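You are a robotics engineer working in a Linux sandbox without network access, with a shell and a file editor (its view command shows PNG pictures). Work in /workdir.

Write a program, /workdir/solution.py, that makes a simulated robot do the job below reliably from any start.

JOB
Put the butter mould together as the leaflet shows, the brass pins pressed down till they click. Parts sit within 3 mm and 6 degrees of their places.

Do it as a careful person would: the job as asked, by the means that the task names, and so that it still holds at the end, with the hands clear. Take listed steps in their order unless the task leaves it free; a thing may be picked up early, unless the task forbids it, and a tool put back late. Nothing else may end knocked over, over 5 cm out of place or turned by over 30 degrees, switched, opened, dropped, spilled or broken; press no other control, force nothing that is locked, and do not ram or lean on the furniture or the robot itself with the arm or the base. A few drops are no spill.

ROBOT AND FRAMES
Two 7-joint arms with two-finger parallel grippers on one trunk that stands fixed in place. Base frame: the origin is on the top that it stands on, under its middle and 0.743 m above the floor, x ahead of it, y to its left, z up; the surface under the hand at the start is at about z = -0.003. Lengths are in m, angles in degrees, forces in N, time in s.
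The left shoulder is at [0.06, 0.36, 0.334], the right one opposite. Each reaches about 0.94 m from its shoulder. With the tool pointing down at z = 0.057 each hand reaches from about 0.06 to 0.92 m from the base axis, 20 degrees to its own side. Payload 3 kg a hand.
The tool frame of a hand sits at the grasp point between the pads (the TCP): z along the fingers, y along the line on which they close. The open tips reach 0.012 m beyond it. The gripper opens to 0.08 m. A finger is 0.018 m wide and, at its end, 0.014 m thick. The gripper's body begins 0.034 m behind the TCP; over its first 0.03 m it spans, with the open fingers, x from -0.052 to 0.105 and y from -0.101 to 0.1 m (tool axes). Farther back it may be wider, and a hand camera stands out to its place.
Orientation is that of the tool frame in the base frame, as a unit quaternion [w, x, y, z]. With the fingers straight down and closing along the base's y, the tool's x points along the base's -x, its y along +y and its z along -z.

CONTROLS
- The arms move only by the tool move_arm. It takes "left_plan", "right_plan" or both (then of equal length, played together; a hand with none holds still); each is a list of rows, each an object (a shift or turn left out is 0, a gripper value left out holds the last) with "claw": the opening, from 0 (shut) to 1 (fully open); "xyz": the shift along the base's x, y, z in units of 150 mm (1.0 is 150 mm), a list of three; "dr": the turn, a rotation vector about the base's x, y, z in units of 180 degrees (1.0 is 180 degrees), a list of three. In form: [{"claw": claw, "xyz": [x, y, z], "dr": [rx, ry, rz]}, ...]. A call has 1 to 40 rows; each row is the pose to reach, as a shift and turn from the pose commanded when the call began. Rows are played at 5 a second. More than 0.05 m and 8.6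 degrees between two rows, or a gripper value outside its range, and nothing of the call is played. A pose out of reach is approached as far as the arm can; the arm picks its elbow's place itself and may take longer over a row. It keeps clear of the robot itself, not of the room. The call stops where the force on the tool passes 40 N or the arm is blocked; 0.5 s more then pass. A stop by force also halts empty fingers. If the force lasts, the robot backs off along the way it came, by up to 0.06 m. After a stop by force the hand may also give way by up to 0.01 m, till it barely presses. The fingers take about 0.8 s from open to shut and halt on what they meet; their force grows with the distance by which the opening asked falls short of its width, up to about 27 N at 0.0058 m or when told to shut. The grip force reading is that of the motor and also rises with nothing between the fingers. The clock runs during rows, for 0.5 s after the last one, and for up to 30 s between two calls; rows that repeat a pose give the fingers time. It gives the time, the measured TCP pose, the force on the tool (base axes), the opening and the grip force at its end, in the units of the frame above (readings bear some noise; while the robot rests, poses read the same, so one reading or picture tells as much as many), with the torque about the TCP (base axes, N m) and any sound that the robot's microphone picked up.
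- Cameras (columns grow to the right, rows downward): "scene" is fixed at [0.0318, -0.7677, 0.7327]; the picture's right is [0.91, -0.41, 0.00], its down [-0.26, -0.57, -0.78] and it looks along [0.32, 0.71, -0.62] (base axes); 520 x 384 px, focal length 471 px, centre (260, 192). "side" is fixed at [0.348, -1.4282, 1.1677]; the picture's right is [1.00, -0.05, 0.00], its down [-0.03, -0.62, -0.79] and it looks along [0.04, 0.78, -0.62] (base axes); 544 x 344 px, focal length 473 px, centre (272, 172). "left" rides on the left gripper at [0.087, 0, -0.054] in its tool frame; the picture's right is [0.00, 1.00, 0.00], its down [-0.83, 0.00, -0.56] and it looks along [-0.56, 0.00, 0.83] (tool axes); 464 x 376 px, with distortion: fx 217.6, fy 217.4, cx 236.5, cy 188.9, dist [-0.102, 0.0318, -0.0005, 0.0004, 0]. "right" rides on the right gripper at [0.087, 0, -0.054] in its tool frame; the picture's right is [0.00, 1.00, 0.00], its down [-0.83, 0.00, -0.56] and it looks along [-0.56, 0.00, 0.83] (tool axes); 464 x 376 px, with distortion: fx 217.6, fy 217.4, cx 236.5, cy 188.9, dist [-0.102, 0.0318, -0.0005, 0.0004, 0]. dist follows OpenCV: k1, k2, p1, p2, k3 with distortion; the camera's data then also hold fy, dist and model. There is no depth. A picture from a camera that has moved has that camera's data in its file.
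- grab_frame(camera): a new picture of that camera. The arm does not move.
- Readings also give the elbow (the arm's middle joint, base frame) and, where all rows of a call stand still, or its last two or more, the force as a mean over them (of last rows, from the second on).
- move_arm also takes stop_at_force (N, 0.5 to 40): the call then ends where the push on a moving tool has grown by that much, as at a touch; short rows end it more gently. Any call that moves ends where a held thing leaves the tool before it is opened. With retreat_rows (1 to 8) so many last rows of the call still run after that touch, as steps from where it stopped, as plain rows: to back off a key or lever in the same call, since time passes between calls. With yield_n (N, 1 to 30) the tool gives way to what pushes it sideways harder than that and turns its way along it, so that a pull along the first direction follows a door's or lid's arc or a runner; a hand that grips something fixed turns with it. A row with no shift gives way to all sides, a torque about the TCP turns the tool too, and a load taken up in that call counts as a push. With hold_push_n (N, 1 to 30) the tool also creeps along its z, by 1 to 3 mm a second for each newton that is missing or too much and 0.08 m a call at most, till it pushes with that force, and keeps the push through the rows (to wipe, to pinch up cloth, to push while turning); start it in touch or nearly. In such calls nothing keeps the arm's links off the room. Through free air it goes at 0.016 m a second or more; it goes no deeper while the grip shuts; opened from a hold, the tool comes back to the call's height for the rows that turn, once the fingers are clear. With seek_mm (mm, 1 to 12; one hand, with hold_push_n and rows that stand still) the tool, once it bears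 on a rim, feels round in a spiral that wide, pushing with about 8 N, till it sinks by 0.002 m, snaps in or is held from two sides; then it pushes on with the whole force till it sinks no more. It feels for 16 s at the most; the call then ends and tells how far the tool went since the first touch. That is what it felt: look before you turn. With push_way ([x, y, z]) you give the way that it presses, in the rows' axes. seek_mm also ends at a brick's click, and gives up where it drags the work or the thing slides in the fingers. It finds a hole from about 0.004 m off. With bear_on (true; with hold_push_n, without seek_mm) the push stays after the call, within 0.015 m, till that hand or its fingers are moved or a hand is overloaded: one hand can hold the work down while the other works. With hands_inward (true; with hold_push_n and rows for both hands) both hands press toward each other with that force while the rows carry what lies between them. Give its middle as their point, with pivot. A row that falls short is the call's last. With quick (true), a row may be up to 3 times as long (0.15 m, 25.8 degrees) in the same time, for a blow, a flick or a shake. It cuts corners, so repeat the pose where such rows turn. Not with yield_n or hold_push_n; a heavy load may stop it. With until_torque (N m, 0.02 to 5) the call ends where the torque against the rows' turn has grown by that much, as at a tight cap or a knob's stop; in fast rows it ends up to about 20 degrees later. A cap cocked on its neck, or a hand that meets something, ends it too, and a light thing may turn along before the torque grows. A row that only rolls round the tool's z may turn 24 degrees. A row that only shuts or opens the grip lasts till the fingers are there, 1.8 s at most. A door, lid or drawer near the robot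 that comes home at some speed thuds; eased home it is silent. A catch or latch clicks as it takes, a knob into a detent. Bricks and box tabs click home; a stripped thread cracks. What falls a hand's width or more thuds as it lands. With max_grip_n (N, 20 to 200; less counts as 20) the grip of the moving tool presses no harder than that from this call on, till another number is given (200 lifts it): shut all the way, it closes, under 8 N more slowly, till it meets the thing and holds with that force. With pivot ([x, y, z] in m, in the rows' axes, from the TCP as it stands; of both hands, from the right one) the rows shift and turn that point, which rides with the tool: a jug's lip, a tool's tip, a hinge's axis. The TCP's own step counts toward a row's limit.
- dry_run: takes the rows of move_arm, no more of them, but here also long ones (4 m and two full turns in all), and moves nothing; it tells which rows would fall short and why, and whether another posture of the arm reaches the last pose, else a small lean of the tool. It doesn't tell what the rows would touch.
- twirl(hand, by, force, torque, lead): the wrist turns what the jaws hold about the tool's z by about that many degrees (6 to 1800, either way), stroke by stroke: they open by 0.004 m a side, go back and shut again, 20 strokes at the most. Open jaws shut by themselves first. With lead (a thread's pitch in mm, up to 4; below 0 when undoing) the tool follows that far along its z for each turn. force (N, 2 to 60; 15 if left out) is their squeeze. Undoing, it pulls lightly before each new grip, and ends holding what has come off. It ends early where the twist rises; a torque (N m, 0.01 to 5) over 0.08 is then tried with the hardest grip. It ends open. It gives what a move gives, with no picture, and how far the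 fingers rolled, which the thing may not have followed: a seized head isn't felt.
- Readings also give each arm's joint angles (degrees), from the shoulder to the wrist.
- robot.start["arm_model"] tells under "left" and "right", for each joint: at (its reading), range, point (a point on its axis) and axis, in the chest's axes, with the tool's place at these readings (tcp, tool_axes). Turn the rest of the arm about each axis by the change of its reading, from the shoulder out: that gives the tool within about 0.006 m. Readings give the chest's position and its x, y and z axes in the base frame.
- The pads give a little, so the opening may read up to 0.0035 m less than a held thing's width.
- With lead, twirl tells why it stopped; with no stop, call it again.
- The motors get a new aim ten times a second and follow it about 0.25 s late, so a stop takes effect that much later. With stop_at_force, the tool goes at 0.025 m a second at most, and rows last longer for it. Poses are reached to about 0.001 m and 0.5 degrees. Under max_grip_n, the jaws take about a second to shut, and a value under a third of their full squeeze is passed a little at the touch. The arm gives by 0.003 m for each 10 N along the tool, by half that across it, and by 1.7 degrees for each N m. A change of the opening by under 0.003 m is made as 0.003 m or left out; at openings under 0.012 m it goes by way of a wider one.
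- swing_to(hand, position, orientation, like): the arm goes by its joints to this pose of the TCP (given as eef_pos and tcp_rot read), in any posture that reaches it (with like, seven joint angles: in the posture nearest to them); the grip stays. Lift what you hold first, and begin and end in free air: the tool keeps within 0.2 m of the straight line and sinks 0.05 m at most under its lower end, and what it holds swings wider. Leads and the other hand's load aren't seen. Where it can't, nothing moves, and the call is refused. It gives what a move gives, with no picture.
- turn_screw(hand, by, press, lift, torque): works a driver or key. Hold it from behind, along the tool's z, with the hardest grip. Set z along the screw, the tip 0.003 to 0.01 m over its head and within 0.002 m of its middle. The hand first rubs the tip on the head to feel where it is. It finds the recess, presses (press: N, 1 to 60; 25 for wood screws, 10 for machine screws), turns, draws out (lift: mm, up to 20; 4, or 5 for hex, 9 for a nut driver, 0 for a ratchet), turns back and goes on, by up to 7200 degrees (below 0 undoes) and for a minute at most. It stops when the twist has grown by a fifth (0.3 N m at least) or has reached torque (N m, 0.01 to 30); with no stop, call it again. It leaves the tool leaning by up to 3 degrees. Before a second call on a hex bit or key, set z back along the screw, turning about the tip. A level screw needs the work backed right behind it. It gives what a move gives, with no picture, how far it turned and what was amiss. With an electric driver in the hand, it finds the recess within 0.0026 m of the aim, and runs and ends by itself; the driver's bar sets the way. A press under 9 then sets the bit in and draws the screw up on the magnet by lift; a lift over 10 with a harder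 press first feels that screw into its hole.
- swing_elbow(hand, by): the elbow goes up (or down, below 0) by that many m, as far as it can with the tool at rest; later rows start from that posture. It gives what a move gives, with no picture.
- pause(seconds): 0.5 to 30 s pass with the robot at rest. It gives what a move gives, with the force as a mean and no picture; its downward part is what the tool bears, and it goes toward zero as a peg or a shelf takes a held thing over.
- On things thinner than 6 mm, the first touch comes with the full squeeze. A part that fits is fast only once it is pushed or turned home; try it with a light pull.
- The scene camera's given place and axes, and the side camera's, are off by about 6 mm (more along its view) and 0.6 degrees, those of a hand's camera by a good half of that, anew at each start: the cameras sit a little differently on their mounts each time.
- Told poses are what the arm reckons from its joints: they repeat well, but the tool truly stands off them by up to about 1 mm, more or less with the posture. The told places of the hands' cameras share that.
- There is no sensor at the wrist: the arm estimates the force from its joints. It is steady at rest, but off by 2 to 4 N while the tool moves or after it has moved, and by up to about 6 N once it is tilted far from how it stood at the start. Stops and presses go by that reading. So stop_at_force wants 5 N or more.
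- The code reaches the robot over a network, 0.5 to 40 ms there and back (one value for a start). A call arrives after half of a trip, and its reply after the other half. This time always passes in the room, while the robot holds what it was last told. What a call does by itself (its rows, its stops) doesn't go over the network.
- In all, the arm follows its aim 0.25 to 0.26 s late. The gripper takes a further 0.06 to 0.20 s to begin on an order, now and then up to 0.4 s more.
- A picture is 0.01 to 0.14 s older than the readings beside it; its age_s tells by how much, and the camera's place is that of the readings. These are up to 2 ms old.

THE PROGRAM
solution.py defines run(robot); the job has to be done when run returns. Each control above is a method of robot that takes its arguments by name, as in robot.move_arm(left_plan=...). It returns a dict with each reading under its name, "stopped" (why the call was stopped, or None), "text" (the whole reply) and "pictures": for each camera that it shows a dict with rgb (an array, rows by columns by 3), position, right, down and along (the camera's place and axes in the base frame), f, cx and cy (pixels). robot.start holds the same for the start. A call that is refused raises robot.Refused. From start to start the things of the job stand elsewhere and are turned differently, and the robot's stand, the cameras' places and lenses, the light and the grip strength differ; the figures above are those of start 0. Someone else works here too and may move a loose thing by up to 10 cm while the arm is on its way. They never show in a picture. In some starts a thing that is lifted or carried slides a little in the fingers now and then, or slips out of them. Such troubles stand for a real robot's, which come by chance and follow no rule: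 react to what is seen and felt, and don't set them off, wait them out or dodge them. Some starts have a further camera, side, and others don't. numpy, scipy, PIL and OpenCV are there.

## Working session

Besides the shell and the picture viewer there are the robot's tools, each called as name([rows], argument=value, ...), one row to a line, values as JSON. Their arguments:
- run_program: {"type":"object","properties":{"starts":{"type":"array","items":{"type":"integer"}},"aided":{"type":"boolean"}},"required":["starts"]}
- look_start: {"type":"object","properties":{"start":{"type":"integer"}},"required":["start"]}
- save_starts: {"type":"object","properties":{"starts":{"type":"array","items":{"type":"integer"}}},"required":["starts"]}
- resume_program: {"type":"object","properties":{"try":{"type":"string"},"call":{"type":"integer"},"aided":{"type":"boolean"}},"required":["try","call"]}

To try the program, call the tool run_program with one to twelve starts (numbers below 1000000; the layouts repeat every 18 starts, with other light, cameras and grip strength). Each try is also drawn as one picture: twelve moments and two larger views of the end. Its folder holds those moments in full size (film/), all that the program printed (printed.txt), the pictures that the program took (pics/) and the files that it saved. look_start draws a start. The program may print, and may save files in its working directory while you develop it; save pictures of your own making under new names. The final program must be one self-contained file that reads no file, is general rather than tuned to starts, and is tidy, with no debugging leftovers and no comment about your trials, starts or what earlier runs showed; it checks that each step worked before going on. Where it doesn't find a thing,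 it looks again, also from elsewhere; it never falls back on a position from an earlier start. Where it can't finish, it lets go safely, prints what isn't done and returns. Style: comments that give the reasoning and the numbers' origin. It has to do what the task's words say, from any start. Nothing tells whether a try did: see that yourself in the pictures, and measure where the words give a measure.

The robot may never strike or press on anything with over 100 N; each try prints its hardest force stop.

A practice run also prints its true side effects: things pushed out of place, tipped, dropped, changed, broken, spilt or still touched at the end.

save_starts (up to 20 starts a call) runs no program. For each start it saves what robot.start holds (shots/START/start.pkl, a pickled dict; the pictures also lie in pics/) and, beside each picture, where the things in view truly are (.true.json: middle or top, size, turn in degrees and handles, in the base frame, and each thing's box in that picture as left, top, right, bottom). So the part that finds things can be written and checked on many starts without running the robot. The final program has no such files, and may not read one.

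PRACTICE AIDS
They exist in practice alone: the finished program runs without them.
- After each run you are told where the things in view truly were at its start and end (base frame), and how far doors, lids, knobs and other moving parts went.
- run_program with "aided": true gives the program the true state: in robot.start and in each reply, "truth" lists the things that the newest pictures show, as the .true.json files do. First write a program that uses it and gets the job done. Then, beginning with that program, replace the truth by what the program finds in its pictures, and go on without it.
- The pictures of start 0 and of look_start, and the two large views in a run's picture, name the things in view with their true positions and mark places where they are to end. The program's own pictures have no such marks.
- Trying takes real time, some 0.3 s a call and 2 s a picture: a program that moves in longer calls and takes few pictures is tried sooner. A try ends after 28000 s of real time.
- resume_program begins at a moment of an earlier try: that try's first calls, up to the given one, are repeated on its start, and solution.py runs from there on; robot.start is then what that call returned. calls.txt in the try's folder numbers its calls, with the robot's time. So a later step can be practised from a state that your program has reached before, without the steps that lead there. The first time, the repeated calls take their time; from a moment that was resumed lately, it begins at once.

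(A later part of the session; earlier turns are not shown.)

```bash
cd /workdir; cat src/d_arm.py src/x_collect.py src/z_rec.py
```

```text
# ---------------------------------------------------------------------------
# The arms
# ---------------------------------------------------------------------------

def hand_solids(opening):
    """Fingers and body of a hand in its tool frame, from the gripper's data and its looks."""
    w = opening / 2 / MM
    fingers = [cuboid(width, (w * s, (w + thick) * s), z) for s in BOTH
               for width, thick, z in ((20, 15, (-10, 12)), (21, 21, (-22, -10)), (23, 27, (-36, -22)))]
    body = [cuboid(46, 204, (-60, -34)), cuboid(64, 204, (-100, -60)), cuboid((-52, -20), 44, (-80, -45)),
            cuboid((78, 107), 26, (-78, -46)), cuboid((30, 100), 24, (-125, -70))]  # camera and its rod
    return fingers, body


def hand_boxes(opening):
    """The hand with a margin: 1 mm for the fingers, which are aimed by eye, 3 mm for the rest."""
    fingers, body = hand_solids(opening)
    return joined([boxes_around(fingers, 1 * MM), boxes_around(body, 3 * MM)])


def spun(v, axis, angle):
    """Vectors turned about a unit axis."""
    along, angle = (v @ axis)[..., None] * axis, angle[..., None]
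    return along + np.cos(angle) * (v - along) + np.sin(angle) * np.cross(axis, v)


def angle_about(axis, u, v):
    """The turn about the axis that brings u nearest to v."""
    return np.arctan2(np.cross(u, v) @ axis, (u * v).sum(-1) - (u @ axis) * (v @ axis))


def angle_giving(axis, u, v, product, branch):
    """The turn of u about the axis after which u . v equals the product (NaN if there is none)."""
    most = norm(np.cross(u, axis), axis=-1) * norm(np.cross(v, axis), axis=-1) + 1e-12
    cosine = (product - (u @ axis) * (v @ axis)) / most
    return angle_about(axis, u, v) + branch * np.arccos(np.where(abs(cosine) <= 1, cosine, np.nan))


class Chain:
    """Kinematics and bulk of one arm, from robot.start["arm_model"]. Works on stacks of postures."""

    def __init__(self, model, chest):
        self.rest, self.limits = np.radians(model["at"]), np.radians(model["range"])
        p = self.points = apply(chest, model["point"])
        a = np.array(model["axis"]) @ chest[:3, :3].T
        a = self.axes = a / norm(a, axis=1, keepdims=True)
        self.tool = chest @ pose(model["tcp"], Rotation.from_matrix(np.transpose(model["tool_axes"])).as_matrix())
        self.shoulder = p[0]
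        self.twists = np.zeros((7, 4, 4))
        self.twists[:, :3, :3], self.twists[:, :3, 3] = np.cross(np.eye(3), a[:, None]), np.cross(p, a)
        forearm = p[4] + a[4] * ((p[3] - p[4]) @ a[4])
        flange = self.tool[:3, 2]
        # Capsules 0.1 to 0.13 m thick round the links and joint housings, by carrying joint.
        links = [(0, capsule(p[0] - (0, 0, 0.33), p[0], 0.07)),
                 (0, capsule(p[1] - 0.07 * a[1], p[1] + 0.07 * a[1], 0.065)),
                 (1, capsule(p[1], p[2], 0.06)),
                 (2, capsule(p[3] - 0.06 * a[3], p[3] + 0.06 * a[3], 0.06)),
                 (3, capsule(forearm, p[4], 0.06)),
                 (4, capsule(p[5] - 0.08 * a[5], p[5] + 0.08 * a[5], 0.05)),
                 (6, capsule(p[6] - 0.05 * flange, p[6] - 0.14 * flange, 0.05))]
        self.carrier, self.links = [j for j, _ in links], joined([c for _, c in links])

    def shifts(self, q):
        """How each link has moved from the rest posture: (n, 7, 4, 4)."""
        angle = (np.atleast_2d(q) - self.rest)[..., None, None]
        D = np.eye(4) + np.sin(angle) * self.twists + (1 - np.cos(angle)) * (self.twists @ self.twists)
        for j in range(1, 7):
            D[:, j] = D[:, j - 1] @ D[:, j]
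        return D

    def forward(self, q):
        return self.shifts(q)[:, 6] @ self.tool

    def inverse(self, targets):
        """Postures (n, 48, 7) for n tool poses, each with a cost: infinite if it is not possible.

        The last joint is tried every 15 degrees. The other six then follow in closed
        form, in two branches, since axes 1 to 3 meet in the shoulder and 5 and 6 in the wrist.
        """
        a, (shoulder, elbow, wrist, flange) = self.axes, self.points[[0, 3, 4, 6]]
        back = (self.tool @ inv(targets))[:, None, None]  # takes each target to the rest pose

        def backward(v, joints):
            v = (back[..., :3, :3] @ v[..., None])[..., 0]
            for j in joints:
                v = spun(v, a[j], d[j])
            return v

        across = np.cross((0, 0, 1), targets[:, None, None, :3, 3] - shoulder)
        across /= norm(across, axis=-1, keepdims=True)  # axes 4 and 6 of an upright arm
        d = {6: angle_about(a[6], backward(across, ()), a[5]) + np.radians(np.arange(0, 360, 15))[:, None]}
        reach = spun(backward(shoulder, ()) + back[..., :3, 3] - flange, a[6], d[6]) + flange - wrist
        fore, upper = wrist - elbow, shoulder - elbow
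        bend = -np.sign(angle_about(a[3], fore, upper))
        d[3] = angle_giving(a[3], fore, upper, (fore @ fore + upper @ upper - (reach ** 2).sum(-1)) / 2, bend)
        folded = spun(upper, a[3], -d[3]) - fore
        d[5] = angle_giving(a[5], reach, a[4], folded @ a[4], np.array(BOTH))
        d[4] = angle_about(a[4], spun(reach, a[5], d[5]), folded)
        first, second = (backward(axis, (6, 5, 4, 3)) for axis in a[:2])
        d[2] = (angle_giving(a[2], first, a[1], 0, 1) + self.rest[2] + np.pi / 2) % np.pi - np.pi / 2 - self.rest[2]
        d[1] = angle_about(a[1], spun(first, a[2], d[2]), a[0])
        d[0] = angle_about(a[0], spun(spun(second, a[2], d[2]), a[1], d[1]), a[1])
        q = self.rest + np.stack(np.broadcast_arrays(*(d[j] for j in range(7))), -1)
        centre = self.limits.mean(1)
        q = (q - centre + np.pi) % (2 * np.pi) - np.pi + centre
        spare = np.degrees(np.minimum(q - self.limits[:, 0], self.limits[:, 1] - q).min(-1))
        lean = np.degrees(np.arccos(np.clip(backward(across, (6, 5, 4)) @ a[3], -1, 1)))
        # An upright elbow, untwisted links and room to the joints' limits cost least.
        cost = (lean / 30) ** 2 + abs(q[..., 2]) / 4 + q[..., 4] ** 2 / 2 + np.maximum(0, 12 - spare) / 6
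        cost = np.where((spare > 3) & (lean < 65), cost, np.inf)
        return q.reshape(-1, 48, 7), cost.reshape(-1, 48)

    def best(self, targets):
        q, cost = self.inverse(targets)
        return q[np.arange(len(q)), cost.argmin(1)], cost.min(1)

    def boxes(self, q, on_tool):
        D = self.shifts(q)
        links = Boxes(D[:, self.carrier] @ self.links.T, self.links.size)
        return joined([links, moved(D[:, 6] @ self.tool, on_tool)])

    def room(self, q, on_tool, obstacles):
        """Clearance of each posture from the obstacles and from the arm's own column."""
        T, size = self.boxes(q, on_tool)
        size[2:7, 3] += 0.01  # the robot places its elbow itself, so links need some play
        column = Boxes(self.links.T[:2], self.links.size[:2])
        hand = Boxes(inv(self.shifts(q)[:, :1]) @ T[:, 5:], size[5:])
        return np.minimum(clearance(Boxes(T[:, 3:], size[3:]), obstacles), clearance(hand, column) - 0.01)


def grasps(shape):
    """Ways to hold a part: tool poses in its frame, with their widths and a cost.

    The fingers come through any face of the grip box, 24 mm deep (a pad's length) or
    till 2 mm short of the far face. Best is upright and in the middle; where that
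    leaves no room, the hand shifts along the part or tilts about the line it closes on.
    """
    middle, size = shape.grip.mean(0), np.ptp(shape.grip, axis=0)
    found = []
    for axes in Rotation.create_group("O").as_matrix():
        length, width, height = abs(size @ axes)
        if width > 0.07:
            continue
        shifts = (0,) if length < 0.05 else np.linspace(-1, 1, 3 if length < 0.1 else 5) * (length / 2 - 0.02)
        depths = min(0.024, height - 0.002) * np.array([1] if shape.is_round else [1, 0.6])
        for spin, shift, depth, tilt in itertools.product((0, 30, 60) if shape.is_round else (0,), shifts, depths,
                                                          (0, 14, -14, 27, -27, 40, -40, 55, -55)):
            # Tilted, a corner of the 20 mm wide tip reaches deepest.
            reach = 0.012 * np.cos(np.radians(tilt)) + 0.01 * np.sin(np.radians(abs(tilt)))
            tool = pose(middle, axes) @ pose((shift, 0, depth - reach - height / 2)) @ turn("y", tilt)
            found.append((turn("z", spin) @ tool, width, abs(tilt) / 20 + abs(shift) / 0.02 + (depth < depths[0])))
    return [np.array(column) for column in zip(*found)]


class Arm:
    """One arm's controls. All arms share `readings`, the robot's latest reply."""

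    def __init__(self, robot, hand, readings):
        self.robot, self.hand, self.readings = robot, hand, readings
        chest = pose(readings["chest position"], np.transpose(readings["chest axes"]))
        self.chain = Chain(readings["arm_model"][hand], chest)
        self.mount = np.zeros(6)  # how far its camera truly sits off the told pose
        self.parked = False

    @property
    def T(self):
        w, x, y, z = self.readings[self.hand + "_tcp_rot"]
        return pose(self.readings[self.hand + "_eef_pos"], Rotation.from_quat([x, y, z, w]).as_matrix())

    @property
    def joints(self):
        return np.radians(self.readings[self.hand + "_joint angles"])

    @property
    def opening(self):
        return self.readings[self.hand + "_gripper_width"]

    def play(self, rows, **options):
        reply = self.robot.move_arm(**{self.hand + "_plan": rows}, **options)
        self.readings.update(reply)
        return reply

    def move(self, target, step=0.03, **options):
        """A straight move of the tool, `step` a row."""
        shift, twist = (target - self.T)[:3, 3], to_vector(target @ inv(self.T))[3:]
        count = min(40, 1 + int(max(norm(shift) / step, np.degrees(norm(twist)) / 6)))
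        return self.play([{"xyz": (shift * t / 0.15).tolist(), "dr": (twist * t / np.pi).tolist()}
                          for t in np.arange(1, count + 1) / count], **options)

    def set_opening(self, width):
        self.play([{"claw": min(1.0, float(width) / 0.08)}])

    def swing(self, q):
        T = self.chain.forward(q)[0]
        x, y, z, w = Rotation.from_matrix(T[:3, :3]).as_quat().tolist()
        self.readings.update(self.robot.swing_to(hand=self.hand, position=T[:3, 3].tolist(),
                                                 orientation=[w, x, y, z], like=np.degrees(q).tolist()))
        if self.readings["stopped"]:
            raise Setback(f"the {self.hand} arm was stopped on its way")

    def bearing(self, point):
        x, y = (point - self.chain.shoulder)[:2]
        return np.degrees(np.arctan2(y, x))

    def out(self, bearing, radius, height):
        """A frame at this bearing and distance from the shoulder, with x pointing outward."""
        return pose(self.chain.shoulder * (1, 1, 0)) @ turn("z", bearing) @ pose((radius, 0, height))

    def route(self, goal, on_tool, obstacles):
        """Postures to swing through: straight in the joints if that is free, else by way of high ones."""
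        chain = self.chain

        def is_free(a, b):
            q = np.linspace(a, b, 3 + int(abs(b - a).max() / 0.06))
            room, path = chain.room(q, on_tool, obstacles), chain.forward(q)[:, :3, 3]
            # 2 cm of room unless an end has less, and well inside swing_to's own limits
            # on straying and sinking, beyond which it would choose another way.
            return (room.min() >= min(0.02, room[0], room[-1]) - 1 * MM
                    and norm(path - np.linspace(path[0], path[-1], len(q)), axis=1).max() < 0.15
                    and path[:, 2].min() > path[[0, -1], 2].min() - 0.035)

        if is_free(self.joints, goal):
            return [goal]
        attitudes = [turn("z", spin - self.bearing(T[:3, 3])) @ pose(axes=T[:3, :3])
                     for T in chain.forward([self.joints, goal]) for spin in (0, 90, 180, 270)]
        places = [self.out(*p) for p in itertools.product(range(-120, 121, 20), (0.36, 0.5), (0.3, 0.42, 0.58))]
        q, cost = chain.best((np.array(places)[:, None] @ np.array(attitudes)).reshape(-1, 4, 4))
        q = q[cost < 2]
        nodes = np.vstack([self.joints, goal, q[chain.room(q, on_tool, obstacles) > 0.03]])
        length = norm((nodes[:, None] - nodes) * (1, 1, 1, 1, 0.5, 0.5, 0.3), axis=2) + 0.3
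        for _ in range(300):
            before = dijkstra(length, indices=1, return_predecessors=True)[1]
            if before[0] < 0:
                break
            way = [0]
            while way[-1] != 1:
                way.append(before[way[-1]])
            blocked = [(i, j) for i, j in zip(way, way[1:]) if not is_free(nodes[i], nodes[j])]
            if not blocked:
                return nodes[way[1:]]
            for i, j in blocked:
                length[i, j] = length[j, i] = np.inf
        raise Setback(f"no free way for the {self.hand} arm")


CAMERA = pose((0.086, 0, -0.054)) @ turn("y", -34.2)
STAND = joined([boxes_around([cuboid(110,110,(0,60)),cuboid((-110,70),56,(60,115))],.005),capsule(np.array([0,0,.11]),(-.12,0,.9),.03)])
def run(robot):
    rd=dict(robot.start);L,R=[Arm(robot,h,rd) for h in('left','right')]
    for a in(L,R):a.move(raised(a.T,.42-a.T[2,3]))
    fixed=[STAND]
    def obst(a):
        o=L if a is R else R;b=o.chain.boxes(o.joints,hand_boxes(o.opening))
        return joined(fixed+[Boxes(b.T[0],b.size+(0,0,0,.02))])
    def travel(a,q):
        w=a.route(q,hand_boxes(a.opening),obst(a));print('route',a.hand,len(w))
        for x in w:a.swing(x)
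        a.parked=False
    def goto(a,T,pen):
        q,c=a.chain.best(np.array(T));ok=np.isfinite(c);q=q[ok];c=(c+pen)[ok]
        c+=abs(q-a.joints).max(1)/4+np.where(a.chain.room(q,hand_boxes(a.opening),obst(a))>.03,0,np.inf)
        if not np.isfinite(c).any():raise Setback('nowhere')
        print('goto',a.hand,c.min().round(2));travel(a,q[c.argmin()])
    def park(a):
        if a.parked:return
        T=np.array([a.out(b,.33,.55)@DOWN for b in range(-120,121,10)])
        goto(a,T,20*np.maximum(0,.65-norm((T-lf@pose((-.3,0,0)))[:,:2,3],axis=1)));a.parked=True
    def look(a,p,dist,pitch,heading=None):
        park(L if a is R else R)
        O=np.array(list(itertools.product(range(0,360,15),(0,12,24,36,48),(1,1.25))))
        T=[pose(p)@turn('z',y)@turn('y',-t)@DOWN@pose((0,0,-dist*k))@inv(CAMERA) for y,t,k in O]
        goto(a,T,abs(O[:,1]-pitch)/15+(O[:,2]-1)*4+(0 if heading is None else abs((O[:,0]-heading+180)%360-180)/30))
        robot.grab_frame(camera=a.hand)
    b=R.bearing(R.T[:3,3])
    for db in(0,-40):
        goto(R,[R.out(b+db,.36,.45)@turn('z',15-db/2)@turn('y',10)@DOWN],0);robot.grab_frame(camera='right')
    tr=[t for r in LOG for t in r[2].get('truth',[])]
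    P=lambda n,d=0:[pose([*t['centre'][:2],t['foot_top_z'][0]])@turn('z',t['yaw']+d) for t in tr if t['name']==n][0]
    lf=P('leaflet',90);base=P('butter mould base')
    fixed+=[moved(lf,LEAFLET.boxes),moved(lf,boxes_around([cuboid(3000,3000,(-100,115)),cuboid((130,500),3000,(0,2000)),cuboid(3000,(770,1200),(0,2000))]))]
    def t(*a):
        try:look(*a)
        except (Setback,robot.Refused) as e:print('FAILED',e)
    for a,y in((R,-.45),(R,-.1),(L,.4),(L,.1)):t(a,apply(lf,(-.3,y,0)),.42,0)
    for a in(L,R):
        for d in(-70,70):t(a,base[:3,3],.27,24,a.bearing(base[:3,3])+d)


# ======== development recorder (not part of the final file) ========
import pickle as _pk, time as _tm
LOG = []
_run = run
class _Rec:
    def __init__(s, r): s.r = r; s.start = r.start; s.Refused = r.Refused; LOG.append(('start', {}, r.start))
    def __getattr__(s, n):
        def f(**k):
            try: o = getattr(s.r, n)(**k)
            except s.Refused as e:
                LOG.append((n, k, {'refused': str(e)})); print('   #', len(LOG) - 1, n, 'REFUSED', e); raise
            LOG.append((n, k, o))
            h = k.get('hand') or k.get('camera') or ('left' if 'left_plan' in k else 'right')
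            if h + '_eef_pos' in o:
                x = [l for l in o['text'].split('\n') if l and not l.startswith(('time', 'left_', 'right_', 'chest', 'left joints', 'right joints'))]
                off = ''
                if 'like' in k and abs(np.array(k['like']) - o[h + '_joint angles']).max() > 8: off = 'OFF ' + str(np.round(k['like']))
                print('   #', len(LOG) - 1, n[:4], h[0], o['time'], o[h + '_eef_pos'], np.round(o[h + '_joint angles']).astype(int), o[h + '_wrist_force'], o[h + '_gripper_width'], o['stopped'] or '', x or '', off)
            else: print('   #', len(LOG) - 1, n[:4], h[0])
            return o
        return f
def run(robot):
    np.set_printoptions(suppress=True, linewidth=250)
    try: _run(_Rec(robot))
    finally:
        print('cpu', round(_tm.process_time()))
        _pk.dump(LOG, open('log.pkl', 'wb'))
```

```bash
cd /workdir; cat dev/vis0.py dev/shapefit2.py dev/feas.py dev/show.py
```

```text
import numpy as np, cv2, itertools, pickle
from scipy.spatial import ConvexHull
from scipy.spatial.transform import Rotation as Rot
from scipy.ndimage import map_coordinates
MM=1e-3
def pose(p=(0,0,0),R=None):
    T=np.eye(4);T[:3,3]=p
    if R is not None:T[:3,:3]=R
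    return T
def rot(ax,d): return Rot.from_euler(ax,d,degrees=True).as_matrix()
def inv(T): return pose(-T[:3,:3].T@T[:3,3],T[:3,:3].T)
def apply(T,P): return np.asarray(P)@T[:3,:3].T+T[:3,3]
def nudge(d): return pose(d[:3],Rot.from_rotvec(d[3:]).as_matrix())
def gap(T): return np.r_[T[:3,3],Rot.from_matrix(T[:3,:3]).as_rotvec()]
def q2R(q): return Rot.from_quat([q[1],q[2],q[3],q[0]]).as_matrix()
def box(x,y,z,c=0):
    r=[np.array(a if np.ndim(a) else(-a/2,a/2),float) for a in(x,y,z)]
    out=[]
    for k in itertools.product((0,1),repeat=3):
        p=np.array([r[i][k[i]] for i in range(3)]);s=1-2*np.array(k)
        out+= [p+c*s*(1-e) for e in np.eye(3)] if c else [p]
    return np.array(out)*MM
def lathe(prof,n=24):
    a=np.arange(n)*2*np.pi/n
    return np.vstack([np.c_[r*np.cos(a),r*np.sin(a),np.full(n,z)] for r,z in prof])*MM
def ring(x,y,z,r): return lathe([(r,z)],16)+np.array([x,y,0])*MM
def frame(x,y,z,l,w): return np.array([(x+i*l/2,y+j*w/2,z) for i,j in((1,1),(-1,1),(-1,-1),(1,-1))])*MM
class Shape:
    def __init__(s,solids,marks=()):
        s.planes=[];E=[];N=[];O=[];k=0
        for m,V in enumerate(solids):
            h=ConvexHull(V);s.planes.append(np.unique(h.equations.round(6),axis=0))
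            for f,nb in enumerate(h.neighbors):
                for i,g in enumerate(nb):
                    if g>f and h.equations[f,:3]@h.equations[g,:3]<.9999:
                        E.append(np.delete(h.simplices[f],i)+k);N.append((h.equations[f,:3],h.equations[g,:3]));O.append(m)
            k+=len(V)
        for V in marks:
            for i in range(len(V)):E.append((k+i,k+(i+1)%len(V)));N.append(((0,0,1),(0,0,1)));O.append(-1)
            k+=len(V)
        s.V=np.vstack(list(solids)+list(marks));s.E=np.array(E);s.N=np.array(N,float);s.O=np.array(O);s.solids=solids
    def hides(s,eye,P,own=None,grow=.0003):
        hid=np.zeros(len(P),bool)
        for m,pl in enumerate(s.planes):
            a=P@pl[:,:3].T+pl[:,3]-grow;b=pl[:,:3]@eye+pl[:,3]-grow
            with np.errstate(all='ignore'):t=a/(a-b)
            lo=np.where(a>0,t,0).max(1);hi=np.where(b>0,t,1).min(1)
            h=(lo<=hi)&~((a>0)&(b>0)).any(1)
            hid|=h if own is None else h&(own!=m)
        return hid
    def samples(s,eye,step):
        A,B=s.V[s.E[:,0]],s.V[s.E[:,1]];to=eye-(A+B)/2;d=np.linalg.norm(to,axis=1)
        fr=np.einsum('ijk,ik->ij',s.N,to)/d[:,None]
        sil=(fr[:,0]>0)!=(fr[:,1]>0)
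        crease=(fr>.12).all(1)&((np.einsum('ij,ij->i',s.N[:,0],s.N[:,1])<.3)|(s.O<0))
        e=np.flatnonzero(sil|crease)
        c=np.r_[0,np.cumsum(np.linalg.norm(np.cross(B-A,to),axis=1)[e]/d[e]**2/step)]
        u=np.arange(.5,c[-1]);i=np.searchsorted(c,u)-1;t=(u-c[i])/(c[i+1]-c[i]);e=e[i]
        P=A[e]+(B-A)[e]*t[:,None];ok=~s.hides(eye,P+(s.O[e]<0)[:,None]*np.array([0,0,.0005]),s.O[e])
        e,t=e[ok],t[ok]
        return P[ok],(B-A)[e],s.N[e].sum(1),sil[e],e,t
class Body:
    def __init__(s,kind,T):s.kind=kind;s.T=T
class View:
    def __init__(s,pic,hand,mounts,tool=None,w=.08):
        s.pic=pic;s.hand=hand;s.mounts=mounts;s.tool=tool;s.w=w
        R=Rot.from_matrix(np.c_[pic['right'],pic['down'],pic['along']]).as_matrix()
        s.told=pose(pic['position'],R);s.jit=np.zeros(6)
        s.img=cv2.GaussianBlur(pic['rgb'].astype(np.float32),(0,0),.6)
    @property
    def T(s):return s.told@nudge(s.mounts[s.hand]+s.jit)
    def project(s,P):
        c=apply(inv(s.T),P);z=np.maximum(c[...,2],1e-3);x,y=c[...,0]/z,c[...,1]/z;p=s.pic
        k1,k2,p1,p2,k3=p.get('dist',[0]*5);r=x*x+y*y;g=1+r*(k1+r*(k2+r*k3))
        return np.stack([p['cx']+p['f']*(x*g+2*p1*x*y+p2*(r+2*x*x))+OFF[0],p['cy']+p.get('fy',p['f'])*(y*g+p1*(r+2*y*y)+2*p2*x*y)+OFF[1]],-1)
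OFF=[-.5,-.5]
def fingers(w):
    w=w*500
    return Shape([np.vstack([box(19,(s*w,s*(w+15)),(-10,11)),box(23,(s*w,s*(w+28)),(-50,-30))]) for s in(1,-1)]+[box(44,204,(-60,-36))])
def sample(img,uv): return cv2.remap(img,uv[...,0].astype(np.float32),uv[...,1].astype(np.float32),cv2.INTER_CUBIC,borderMode=cv2.BORDER_REPLICATE)
def edges(v,b,bodies,SH,rng):
    eye=v.T[:3,3];P,D,N,sil,e,t=SH[b.kind].samples(apply(inv(b.T),eye),3/v.pic['f'])
    X=apply(b.T,P);uv=v.project(X);H,W=v.img.shape[:2]
    ok=(uv>4).all(1)&(uv<(W-5,H-5)).all(1)&(apply(inv(v.T),X)[:,2]>.02)
    for o in bodies:
        if o is not b and ok.any(): ok[ok]=~SH[o.kind].hides(apply(inv(o.T),eye),apply(inv(o.T),X[ok]),grow=.001)
    if not hasattr(v,'fs'):v.fs=fingers(v.w)
    if ok.any():ok[ok]=~v.fs.hides(apply(inv(v.tool),eye),apply(inv(v.tool),X[ok]),grow=.002)
    if ok.sum()<3:return None
    P,D,N,sil,e,t,X,uv=[a[ok] for a in(P,D,N,sil,e,t,X,uv)]
    J=np.stack([(v.project(X+d)-uv)/1e-5 for d in np.eye(3)*1e-5],2)
    tg=np.einsum('nij,nj->ni',J,D@b.T[:3,:3].T);tg/=np.linalg.norm(tg,axis=1)[:,None];n=tg[:,::-1]*(1,-1)
    g=np.einsum('ni,nij->nj',n,J);sg=np.where(np.einsum('ni,ni->n',g,N@b.T[:3,:3].T)<0,-1,1)[:,None];n=n*sg;g=g*sg
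    s=np.arange(-rng-1,rng+1.01,.5)
    pr=sum(sample(v.img,(uv+k*tg)[:,None]+s[None,:,None]*n[:,None]) for k in(-1,0,1))/3
    G=np.linalg.norm(pr[:,2:]-pr[:,:-2],axis=2);s=s[2:-2]
    pk=(G[:,1:-1]>=G[:,:-2])&(G[:,1:-1]>G[:,2:])
    sc=G[:,1:-1]*pk*np.exp(-.5*(s/rng*1.5)**2);i=sc.argmax(1);k=np.arange(len(i))
    a,m,c=G[k,i],G[k,i+1],G[k,i+2];r=s[i]+.25*np.clip((a-c)/np.minimum(a-2*m+c,-1e-6),-1,1)
    w=np.clip((m-4)/15,0,1)*pk[k,i]
    return dict(P=P,X=X,uv=uv,n=n,g=g,r=r,w=w,e=e,t=t,sil=sil)
def overlay(v,obs,k=3):
    im=cv2.resize(v.pic['rgb'][:,:,::-1].copy(),None,fx=k,fy=k,interpolation=cv2.INTER_CUBIC)
    for o in obs:
        if o is None: continue
        for u,r,w in zip(o['uv'],o['r'],o['w']):
            cv2.circle(im,tuple(np.round(((u+.5)*k-.5)*16).astype(int)),16,(0,255,0) if abs(r)<.5 and w>.2 else(0,0,255),-1,cv2.LINE_AA,4)
    return im
from vis0 import *
import vis0,sys
TH=dict(bl=210,bw=116,bh=22,sy=33,sl=177.5,sw=15.5,rl=93,rw=37,hx=78,hr=4.6,
 kl=108,kw=50,k0=5.5,k1=21.5,kc=1,kb=.3,tl=92,tw=36,tc=1, dl=176,dt=14,dh=64,gx=60.5,gw=11.3,gd=5,dc=1.2,db=.4,gc=.5, et=10,ew=61,eh=56,ec=1.5,eb=.5,
 yt=18,yl=104,yh=36,yb=20,yi=41,yf=43.5,yc=5,yr=4.7, pl=107,pw=49,ph=11,pc=1,pb=1,kr=14.7,kr1=14.7,kz00=50,kz0=57,kz1=74,kz2=78,kr2=11,kz3=80,sr=9,
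 nr=4,nr0=2.5,nz=4,hR=10,h0=88,hr0=9,h00=86,h1=102,h2=106,hr2=5,Ll=200,Lw=116,Lh=20,Sl=170,Sw=104,Sh=30)
def slab(x,y,z,top=0,bot=0):
    return np.vstack([frame(0,0,z[0],x-2*bot,y-2*bot),frame(0,0,z[0]+bot,x,y),frame(0,0,z[1]-top,x,y),frame(0,0,z[1],x-2*top,y-2*top)])
def geo(t):
    t=type('t',(),t)
    y0=t.dt/2-t.gd;S=slab(t.dl,t.dt,(0,t.dh),t.dc,t.db);S2=slab(t.dl,t.dt,(0,t.dh),t.gc,t.db)
    return {
 'butter mould base':([box(t.bl,t.bw,(0,t.bh))],[frame(0,s*t.sy,t.bh,t.sl,t.sw) for s in(1,-1)]+[frame(0,0,t.bh,t.rl,t.rw)]+[ring(s*t.hx,0,t.bh,t.hr) for s in(1,-1)]),
 'carved print block':([slab(t.kl,t.kw,(t.k0,t.k1),t.kc,t.kb),slab(t.tl,t.tw,(0,t.k0),0,t.tc)],[]),
 'grooved side':([np.minimum(S,[1,y0*MM,1])]+[np.clip(S2,[a*MM,y0*MM,-1],[b*MM,1,1]) for a,b in((-99,-t.gx-t.gw/2),(-t.gx+t.gw/2,t.gx-t.gw/2),(t.gx+t.gw/2,99))],[]),
 'end piece':([slab(t.et,t.ew,(0,t.eh),t.ec,t.eb)],[]),
 'wooden yoke':([box(t.yt,t.yl,(t.yb,t.yh))]+[np.vstack([box(t.yt,(s*t.yi,s*t.yl/2),(t.yc,t.yb)),box(t.yt,(s*t.yf,s*t.yl/2),(0,1))]) for s in(1,-1)],[ring(0,0,t.yh,t.yr)]),
 'butter presser':([slab(t.pl,t.pw,(0,t.ph),t.pc,t.pb),lathe([(t.sr,t.ph),(t.sr,t.kz00)]),lathe([(t.sr,t.kz00),(t.kr,t.kz0),(t.kr1,t.kz1),(t.kr2,t.kz2),(2,t.kz3)])],[]),
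 'brass pin':([lathe([(t.nr0,0),(t.nr,t.nz),(t.nr,t.h00)]),lathe([(t.hr0,t.h00),(t.hR,t.h0),(t.hR,t.h1),(t.hr2,t.h2)])],[]),
 'long drainer':([box(t.Lw,t.Ll,(0,t.Lh))],[]),'short drainer':([box(t.Sw,t.Sl,(0,t.Sh))],[])}
pics,tr=pickle.load(open('../runs/005_start0/parts.pkl','rb'))
mounts={'left':np.array([2,.5,-5,8,-4,-3])*1e-3,'right':np.array([2,-2.4,1.5,3.6,2,0])*1e-3}
mk=lambda x:View(x['pic'],x['h'],mounts,pose(x['p'],q2R(x['q'])),x['w'])
views=[mk(x) for i,x in enumerate(pics) if i not in(11,28,29,30)]
bodies=[Body(t['name'],pose([*t['centre'][:2],t['centre'][2]-t['size'][2]/2],rot('z',t['yaw']))) for t in tr if t['name']!='leaflet']
for v in views:v.bodies=list(bodies)
for b in bodies:b.held=False
p2,_=pickle.load(open('../runs/008_start0/parts.pkl','rb'));DOWN=np.diag([-1.,1,-1])
for i0,yaw,z,sg in((4,0,.0525,1),(10,90,.044,1),(16,90,.0945,1),(22,180,.017,-1),(28,90,.068,-1)):
    c=[.4,.06*sg,.3];G=pose((0,0,z),rot('z',yaw)@DOWN)
    for ids,T in(([0],mk(p2[i0]).tool),([1],pose(c,DOWN)),([2],pose(c,rot('z',-70*sg)@DOWN)),([3,4],mk(p2[i0+4]).tool)):
        if i0==28 and ids!=[0]:G=pose((0,0,.07),rot('z',95)@DOWN)
        b=Body(p2[i0]['name'][5:],T@inv(G));b.held=True;bodies.append(b)
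        for i in ids:v=mk(p2[i0+i]);v.bodies=[b];views.append(v)
T0=[b.T.copy() for b in bodies];keys=list(TH);TH0=dict(TH)
def allV(th): return {k:np.vstack(a+b) for k,(a,b) in geo(th).items()}
tz=-.003
for it,rng in enumerate([8,8,6,5,4,3,3,2,2,2,2,1.5,1.5,1.5]):
    SH={k:Shape(*g) for k,g in geo(TH).items()};V0=allV(TH);dV=[allV({**TH,k:TH[k]+.01}) for k in keys]
    dV={k:np.stack([(d[k]-V0[k])/.01 for d in dV],2) for k in V0}
    nb,nv=len(bodies),len(views);n=12+6*nb+6*nv+len(keys)+1;H=np.zeros((n,n));gv=np.zeros(n);rs=[];OB=[]
    for vi,v in enumerate(views):
        OB.append([])
        for bi,b in enumerate(bodies):
            o=edges(v,b,v.bodies,SH,rng) if b in v.bodies else None
            if o is None:continue
            OB[-1].append(o)
            gb=o['g']@b.T[:3,:3];gc=o['g']@v.T[:3,:3];Jc=-np.c_[gc,np.cross(apply(inv(v.T),o['X']),gc)]
            E=SH[b.kind].E[o['e']];dP=dV[b.kind][E[:,0]]*(1-o['t'])[:,None,None]+dV[b.kind][E[:,1]]*o['t'][:,None,None]
            J=np.c_[Jc,gb,np.cross(o['P'],gb),Jc,np.einsum('ni,nik->nk',gb,dP)]
            ix=np.r_[np.arange(6)+6*(v.hand=='right'),12+6*bi+np.arange(6),12+6*nb+6*vi+np.arange(6),12+6*nb+6*nv+np.arange(len(keys))]
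            w=o['w']/(1+(o['r']/(rng/5))**2)/.5**2
            H[np.ix_(ix,ix)]+=J.T@(J*w[:,None]);gv[ix]+=J.T@(w*o['r']);rs.append(o['r'][o['w']>.5])
    def prior(i,val,sig):
        i=np.arange(len(val))+i;H[i,i]+=1/np.square(sig);gv[i]-=val/np.square(sig)
    prior(0,mounts['left'],[.003]*3+[.006]*3);prior(6,mounts['right'],[.003]*3+[.006]*3)
    for bi,b in enumerate(bodies):
        if b.held: prior(12+6*bi,gap(inv(T0[bi])@b.T),[.001]*3+[.015]*3);continue
        flat=b.kind not in('grooved side','end piece','brass pin')
        prior(12+6*bi,gap(inv(T0[bi])@b.T),[.002,.002,.002 if flat else .0005]+[1e-4 if flat else .01]*2+[.02])
        if flat:
            j=np.zeros(n);j[12+6*bi+2]=1;j[-1]=-1;H+=np.outer(j,j)*1e10;gv-=j*(b.T[2,3]-tz)*1e10
    for vi,v in enumerate(views):prior(12+6*nb+6*vi,v.jit,[.0004]*3+[.0015]*3)
    prior(12+6*nb+6*nv,np.array([TH[k]-TH0[k] for k in keys]),[.001 if it<3 or k in('bl','Ll','Sl','yl','dh','eh','h2','kz3') else 1 for k in keys])
    d=np.linalg.solve(H,gv);mounts['left']+=d[:6];mounts['right']+=d[6:12];tz+=d[-1]
    for bi,b in enumerate(bodies):b.T=b.T@nudge(d[12+6*bi:][:6])
    for vi,v in enumerate(views):v.jit+=d[12+6*nb+6*vi:][:6]
    for i,k in enumerate(keys):TH[k]=max(.05,TH[k]+d[12+6*nb+6*nv+i])
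    rs=np.concatenate(rs);print(rng,len(rs),np.median(abs(rs)).round(3))
U=np.array([1e3]*3+[57.3]*3);np.set_printoptions(suppress=True,linewidth=200)
print({k:round(float(x),2) for k,x in TH.items()},tz)
for h in mounts:print(h,(mounts[h]*U).round(2))
for b,T in zip(bodies,T0):print(b.kind,((b.T-T)[:3,3]*1e3).round(2),(gap(inv(T)@b.T)*U)[3:].round(2))
print('jit',(np.array([v.jit for v in views]).std(0)*U).round(3))
for i,(v,o) in enumerate(zip(views,OB)):cv2.imwrite(f'ov/{i}.png',overlay(v,o))
import pickle,time,sys,functools
exec(''.join(open('/workdir/src/'+f).read() for f in('a_geom.py','b_shapes.py','d_arm.py')))
grasps=functools.cache(grasps)
np.set_printoptions(suppress=True,linewidth=220)
NAMES={'butter mould base':BASE,'carved print block':BLOCK,'grooved side':SIDE,'end piece':END,'wooden yoke':YOKE,'brass pin':PIN,'butter presser':PRESSER,'long drainer':LONG_DRAINER,'short drainer':SHORT_DRAINER,'leaflet':LEAFLET}
st=pickle.load(open('/workdir/shots/0/start.pkl','rb'))
ch={h:Chain(st['arm_model'][h],pose(st['chest position'],np.array(st['chest axes']).T)) for h in('left','right')}
TR=pickle.load(open('/workdir/dev/truth18.pkl','rb'))
LE=np.array([0,25,-25])
def cost(c,shape,P,obs):
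    G,w,gc=grasps(shape);T=P@G;out=np.full(len(G),np.inf)
    for ww in np.unique(w.round(4)):
        hb=hand_boxes(ww+.016)
        i=np.flatnonzero((w.round(4)==ww)&(T[:,2,2]<.1)&(abs(T[:,2,1])<.5))
        if len(i):i=i[clearance(moved(T[i],hb),obs,.001)>0]
        if not len(i):continue
        H=np.array([pose((0,0,z)) for z in(0,.06,.13)])
        q,cs=c.inverse((H[None]@T[i][:,None]).reshape(-1,4,4));q=q.reshape(len(i),3,48,7);cs=cs.reshape(len(i),3,48).max(1)
        for _ in range(4):
            j=cs.argmin(1);k=np.flatnonzero(np.isfinite(cs.min(1))&~np.isfinite(out[i]))
            if not len(k):break
            ok=(c.room(q[k,:,j[k]].reshape(-1,7),hb,obs)>0).reshape(-1,3).all(1)
            out[i[k[ok]]]=cs[k,j[k]][ok];cs[k,j[k]]=np.inf
    return out
for s,th in list(TR.items())[int(sys.argv[1])::2]:
    t0=time.time()
    B=[(NAMES[t['name']],pose([*t['centre'][:2],t['foot_top_z'][0]])@turn('z',t['yaw']+90*(t['name']=='leaflet')),False) for t in th]
    L=[T for k,T,_ in B if k is LEAFLET][0];base=[T for k,T,_ in B if k is BASE][0]
    room=[moved(L,boxes_around([cuboid(3000,3000,(-100,0)),cuboid((130,500),3000,(0,2000)),cuboid(3000,(770,1200),(0,2000))])),boxes_around([cuboid(110,110,(0,60)),cuboid((-110,70),56,(60,115))],.005),capsule(np.array([0,0,.11]),(-.12,0,.9),.03)]
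    line=f'{s:2d} '
    for shape,seats in STEPS:
        gc=grasps(shape)[2];seats=list(seats)
        while seats:
            obs=joined(room+[moved(T,k.boxes) for k,T,_ in B]);C=[]
            pl={(h,j):np.min([cost(c,shape,base@seat@E,joined([obs,moved(base@seat,shape.boxes)])) for E in equal_turns(shape)[::2 if shape is PIN else 1]],0) for h,c in ch.items() for j,seat in enumerate(seats)}
            pk={(h,i):cost(c,shape,T,obs) for h,c in ch.items() for i,(k,T,d) in enumerate(B) if k is shape and not d}
            for (h,i),a in pk.items():
                for (g,j),b in pl.items():
                    if h==g:C.append(((a+b+gc).min(),h[0],i,j))
                    C.append(((a+gc).min()+(b+gc).min()+10,'HO',i,j))
                    C.append((100+min((a+gc).min(),100),'noplace',i,j));C.append((100+min((b+gc).min(),100),'nopick',i,j))
            x,n,i,j=min(C);B.pop(i);B.append((shape,base@seats.pop(j),True));line+=f' {shape.name[-4:]}:{n+"%.1f"%(x%10):9s}'
    print(line,round(time.time()-t0),flush=True)
import pickle,cv2,numpy as np,sys
# show.py out cols scale run:call,call ...
ims=[]
for a in sys.argv[4:]:
    r,_,c=a.partition(':');L=pickle.load(open(f'/workdir/runs/{r}/log.pkl','rb'))
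    sel=None
    if c:
        sel=[]
        for x in c.split(','):
            lo,_,hi=x.partition('-');sel+=range(int(lo),int(hi or lo)+1)
    for i,(n,k,o) in enumerate(L):
        if n=='grab_frame' and (sel is None or i in sel):
            im=o['pictures'][k['camera']]['rgb'][:,:,::-1].copy();s=float(sys.argv[3]);im=cv2.resize(im,(int(464*s),int(376*s)),interpolation=cv2.INTER_AREA if s<1 else cv2.INTER_CUBIC)
            cv2.putText(im,f'{r} #{i} {k["camera"][0]}',(3,14),0,.45,(0,0,255),1);ims.append(im)
c=int(sys.argv[2]);ims+=[ims[0]*0]*(-len(ims)%c)
cv2.imwrite(f'/workdir/dev/{sys.argv[1]}.png',np.vstack([np.hstack(ims[i:i+c]) for i in range(0,len(ims),c)]))
```

```bash
cd /workdir; python dev/show.py a 4 1 009_start3; python - <<'E'
import pickle
L=pickle.load(open('runs/009_start3/log.pkl','rb'))
s=L[0][2];print(s.keys());print({k:{a:(b if a!='rgb' else b.shape) for a,b in v.items()} for k,v in s['pictures'].items()})
print(s['truth'])
print([(i,n,k.get('camera')) for i,(n,k,o) in enumerate(L) if n=='grab_frame'])
E
ls shots | tr '\n' ' '; ls runs/009_start3
```

```text
dict_keys(['stopped', 'text', 'time', 'left_eef_pos', 'left_tcp_rot', 'left_wrist_force', 'left_wrist_torque', 'left_gripper_width', 'left_grasp_force', 'left_joint angles', 'left_elbow', 'right_eef_pos', 'right_tcp_rot', 'right_wrist_force', 'right_wrist_torque', 'right_gripper_width', 'right_grasp_force', 'right_joint angles', 'right_elbow', 'chest position', 'chest axes', 'truth', 'pictures', 'arm_model'])
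{'scene': {'position': array([-0.0607, -0.2359,  0.8259]), 'right': array([ 0.7595, -0.6505,  0.    ]), 'down': array([-0.4986, -0.5822, -0.6422]), 'along': array([ 0.4177,  0.4877, -0.7666]), 'f': 392.6, 'cx': 260.0, 'cy': 192.0, 'age_s': 0.025, 'rgb': (384, 520, 3)}, 'right': {'position': array([0.4702, 0.0575, 0.3936]), 'right': array([-1.4e-03,  1.0e+00,  5.0e-04]), 'down': array([0.827 , 0.0009, 0.5623]), 'along': array([ 0.5623,  0.0013, -0.827 ]), 'f': 217.6, 'cx': 236.5, 'cy': 188.9, 'fy': 217.4, 'dist': array([-0.102 ,  0.0318, -0.0005,  0.0004,  0.    ]), 'model': 'radial', 'age_s': 0.018, 'rgb': (376, 464, 3)}, 'left': {'position': array([0.2933, 0.5778, 0.3545]), 'right': array([0.0012, 1.    , 0.0013]), 'down': array([ 0.8274, -0.0016,  0.5616]), 'along': array([ 5.616e-01,  5.000e-04, -8.274e-01]), 'f': 217.6, 'cx': 236.5, 'cy': 188.9, 'fy': 217.4, 'dist': array([-0.102 ,  0.0318, -0.0005,  0.0004,  0.    ]), 'model': 'radial', 'age_s': 0.052, 'rgb': (376, 464, 3)}, 'side': {'position': array([0.6407, 0.659 , 0.9078]), 'right': array([-0.894 ,  0.4481,  0.    ]), 'down': array([ 0.4053,  0.8086, -0.4265]), 'along': array([-0.1911, -0.3813, -0.9045]), 'f': 371.1, 'cx': 272.0, 'cy': 172.0, 'age_s': 0.045, 'rgb': (344, 544, 3)}}
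[{'name': 'butter mould base', 'centre': [0.275, 0.206, 0.001], 'size': [0.21, 0.116, 0.022], 'yaw': -63.0, 'tilt': 0, 'foot_top_z': [-0.01, 0.012]}, {'name': 'carved print block', 'centre': [0.389, -0.039, 0.001], 'size': [0.108, 0.05, 0.022], 'yaw': 164.0, 'tilt': 0, 'foot_top_z': [-0.01, 0.012]}, {'name': 'grooved side', 'centre': [0.379, 0.454, 0.03], 'size': [0.176, 0.014, 0.064], 'yaw': -8.0, 'tilt': 0, 'foot_top_z': [-0.002, 0.062]}, {'name': 'end piece', 'centre': [0.475, 0.591, 0.034], 'size': [0.01, 0.061, 0.056], 'yaw': -81.0, 'tilt': 0, 'foot_top_z': [0.006, 0.062]}, {'name': 'wooden yoke', 'centre': [0.312, -0.152, 0.008], 'size': [0.018, 0.104, 0.036], 'yaw': -107.0, 'tilt': 0, 'foot_top_z': [-0.01, 0.026]}, {'name': 'grooved side', 'centre': [0.369, 0.388, 0.03], 'size': [0.176, 0.014, 0.064], 'yaw': -8.0, 'tilt': 0, 'foot_top_z': [-0.002, 0.062]}, {'name': 'end piece', 'centre': [0.483, 0.536, 0.034], 'size': [0.01, 0.061, 0.056], 'yaw': -81.0, 'tilt': 0, 'foot_top_z': [0.006, 0.062]}, {'name': 'wooden yoke', 'centre': [0.427, 0.071, 0.008], 'size': [0.018, 0.104, 0.036], 'yaw': -37.0, 'tilt': 0, 'foot_top_z': [-0.01, 0.026]}, {'name': 'butter presser', 'centre': [0.473, 0.231, 0.03], 'size': [0.107, 0.049, 0.08], 'yaw': -137.0, 'tilt': 0, 'foot_top_z': [-0.01, 0.07]}, {'name': 'brass pin', 'centre': [0.563, 0.605, 0.049], 'size': [0.02, 0.02, 0.106], 'yaw': -81.0, 'tilt': 0, 'foot_top_z': [-0.004, 0.102]}, {'name': 'brass pin', 'centre': [0.572, 0.55, 0.049], 'size': [0.02, 0.02, 0.106], 'yaw': -81.0, 'tilt': 0, 'foot_top_z': [-0.004, 0.102]}, {'name': 'leaflet', 'centre': [0.68, 0.162, 0.123], 'size': [0.42, 0.193, 0.265], 'yaw': -97.0, 'tilt': 0, 'foot_top_z': [-0.01, 0.256]}, {'name': 'short drainer', 'centre': [0.518, 0.57, 0.005], 'size': [0.104, 0.17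, 0.03], 'yaw': -81.0, 'tilt': 0, 'foot_top_z': [-0.01, 0.02]}, {'name': 'long drainer', 'centre': [0.374, 0.421, 0.0], 'size': [0.116, 0.2, 0.02], 'yaw': -98.0, 'tilt': 0, 'foot_top_z': [-0.01, 0.01]}]
[(4, 'grab_frame', 'right'), (6, 'grab_frame', 'right'), (9, 'grab_frame', 'right'), (11, 'grab_frame', 'right'), (15, 'grab_frame', 'left'), (17, 'grab_frame', 'left'), (19, 'grab_frame', 'left'), (21, 'grab_frame', 'left'), (26, 'grab_frame', 'right'), (28, 'grab_frame', 'right')]
0 1 10 11 12 13 14 15 16 17 18 2 23 25 3 36 4 41 43 6 8 9 calls.txt
film
film.png
log.pkl
pics
printed.txt
solution.py
```

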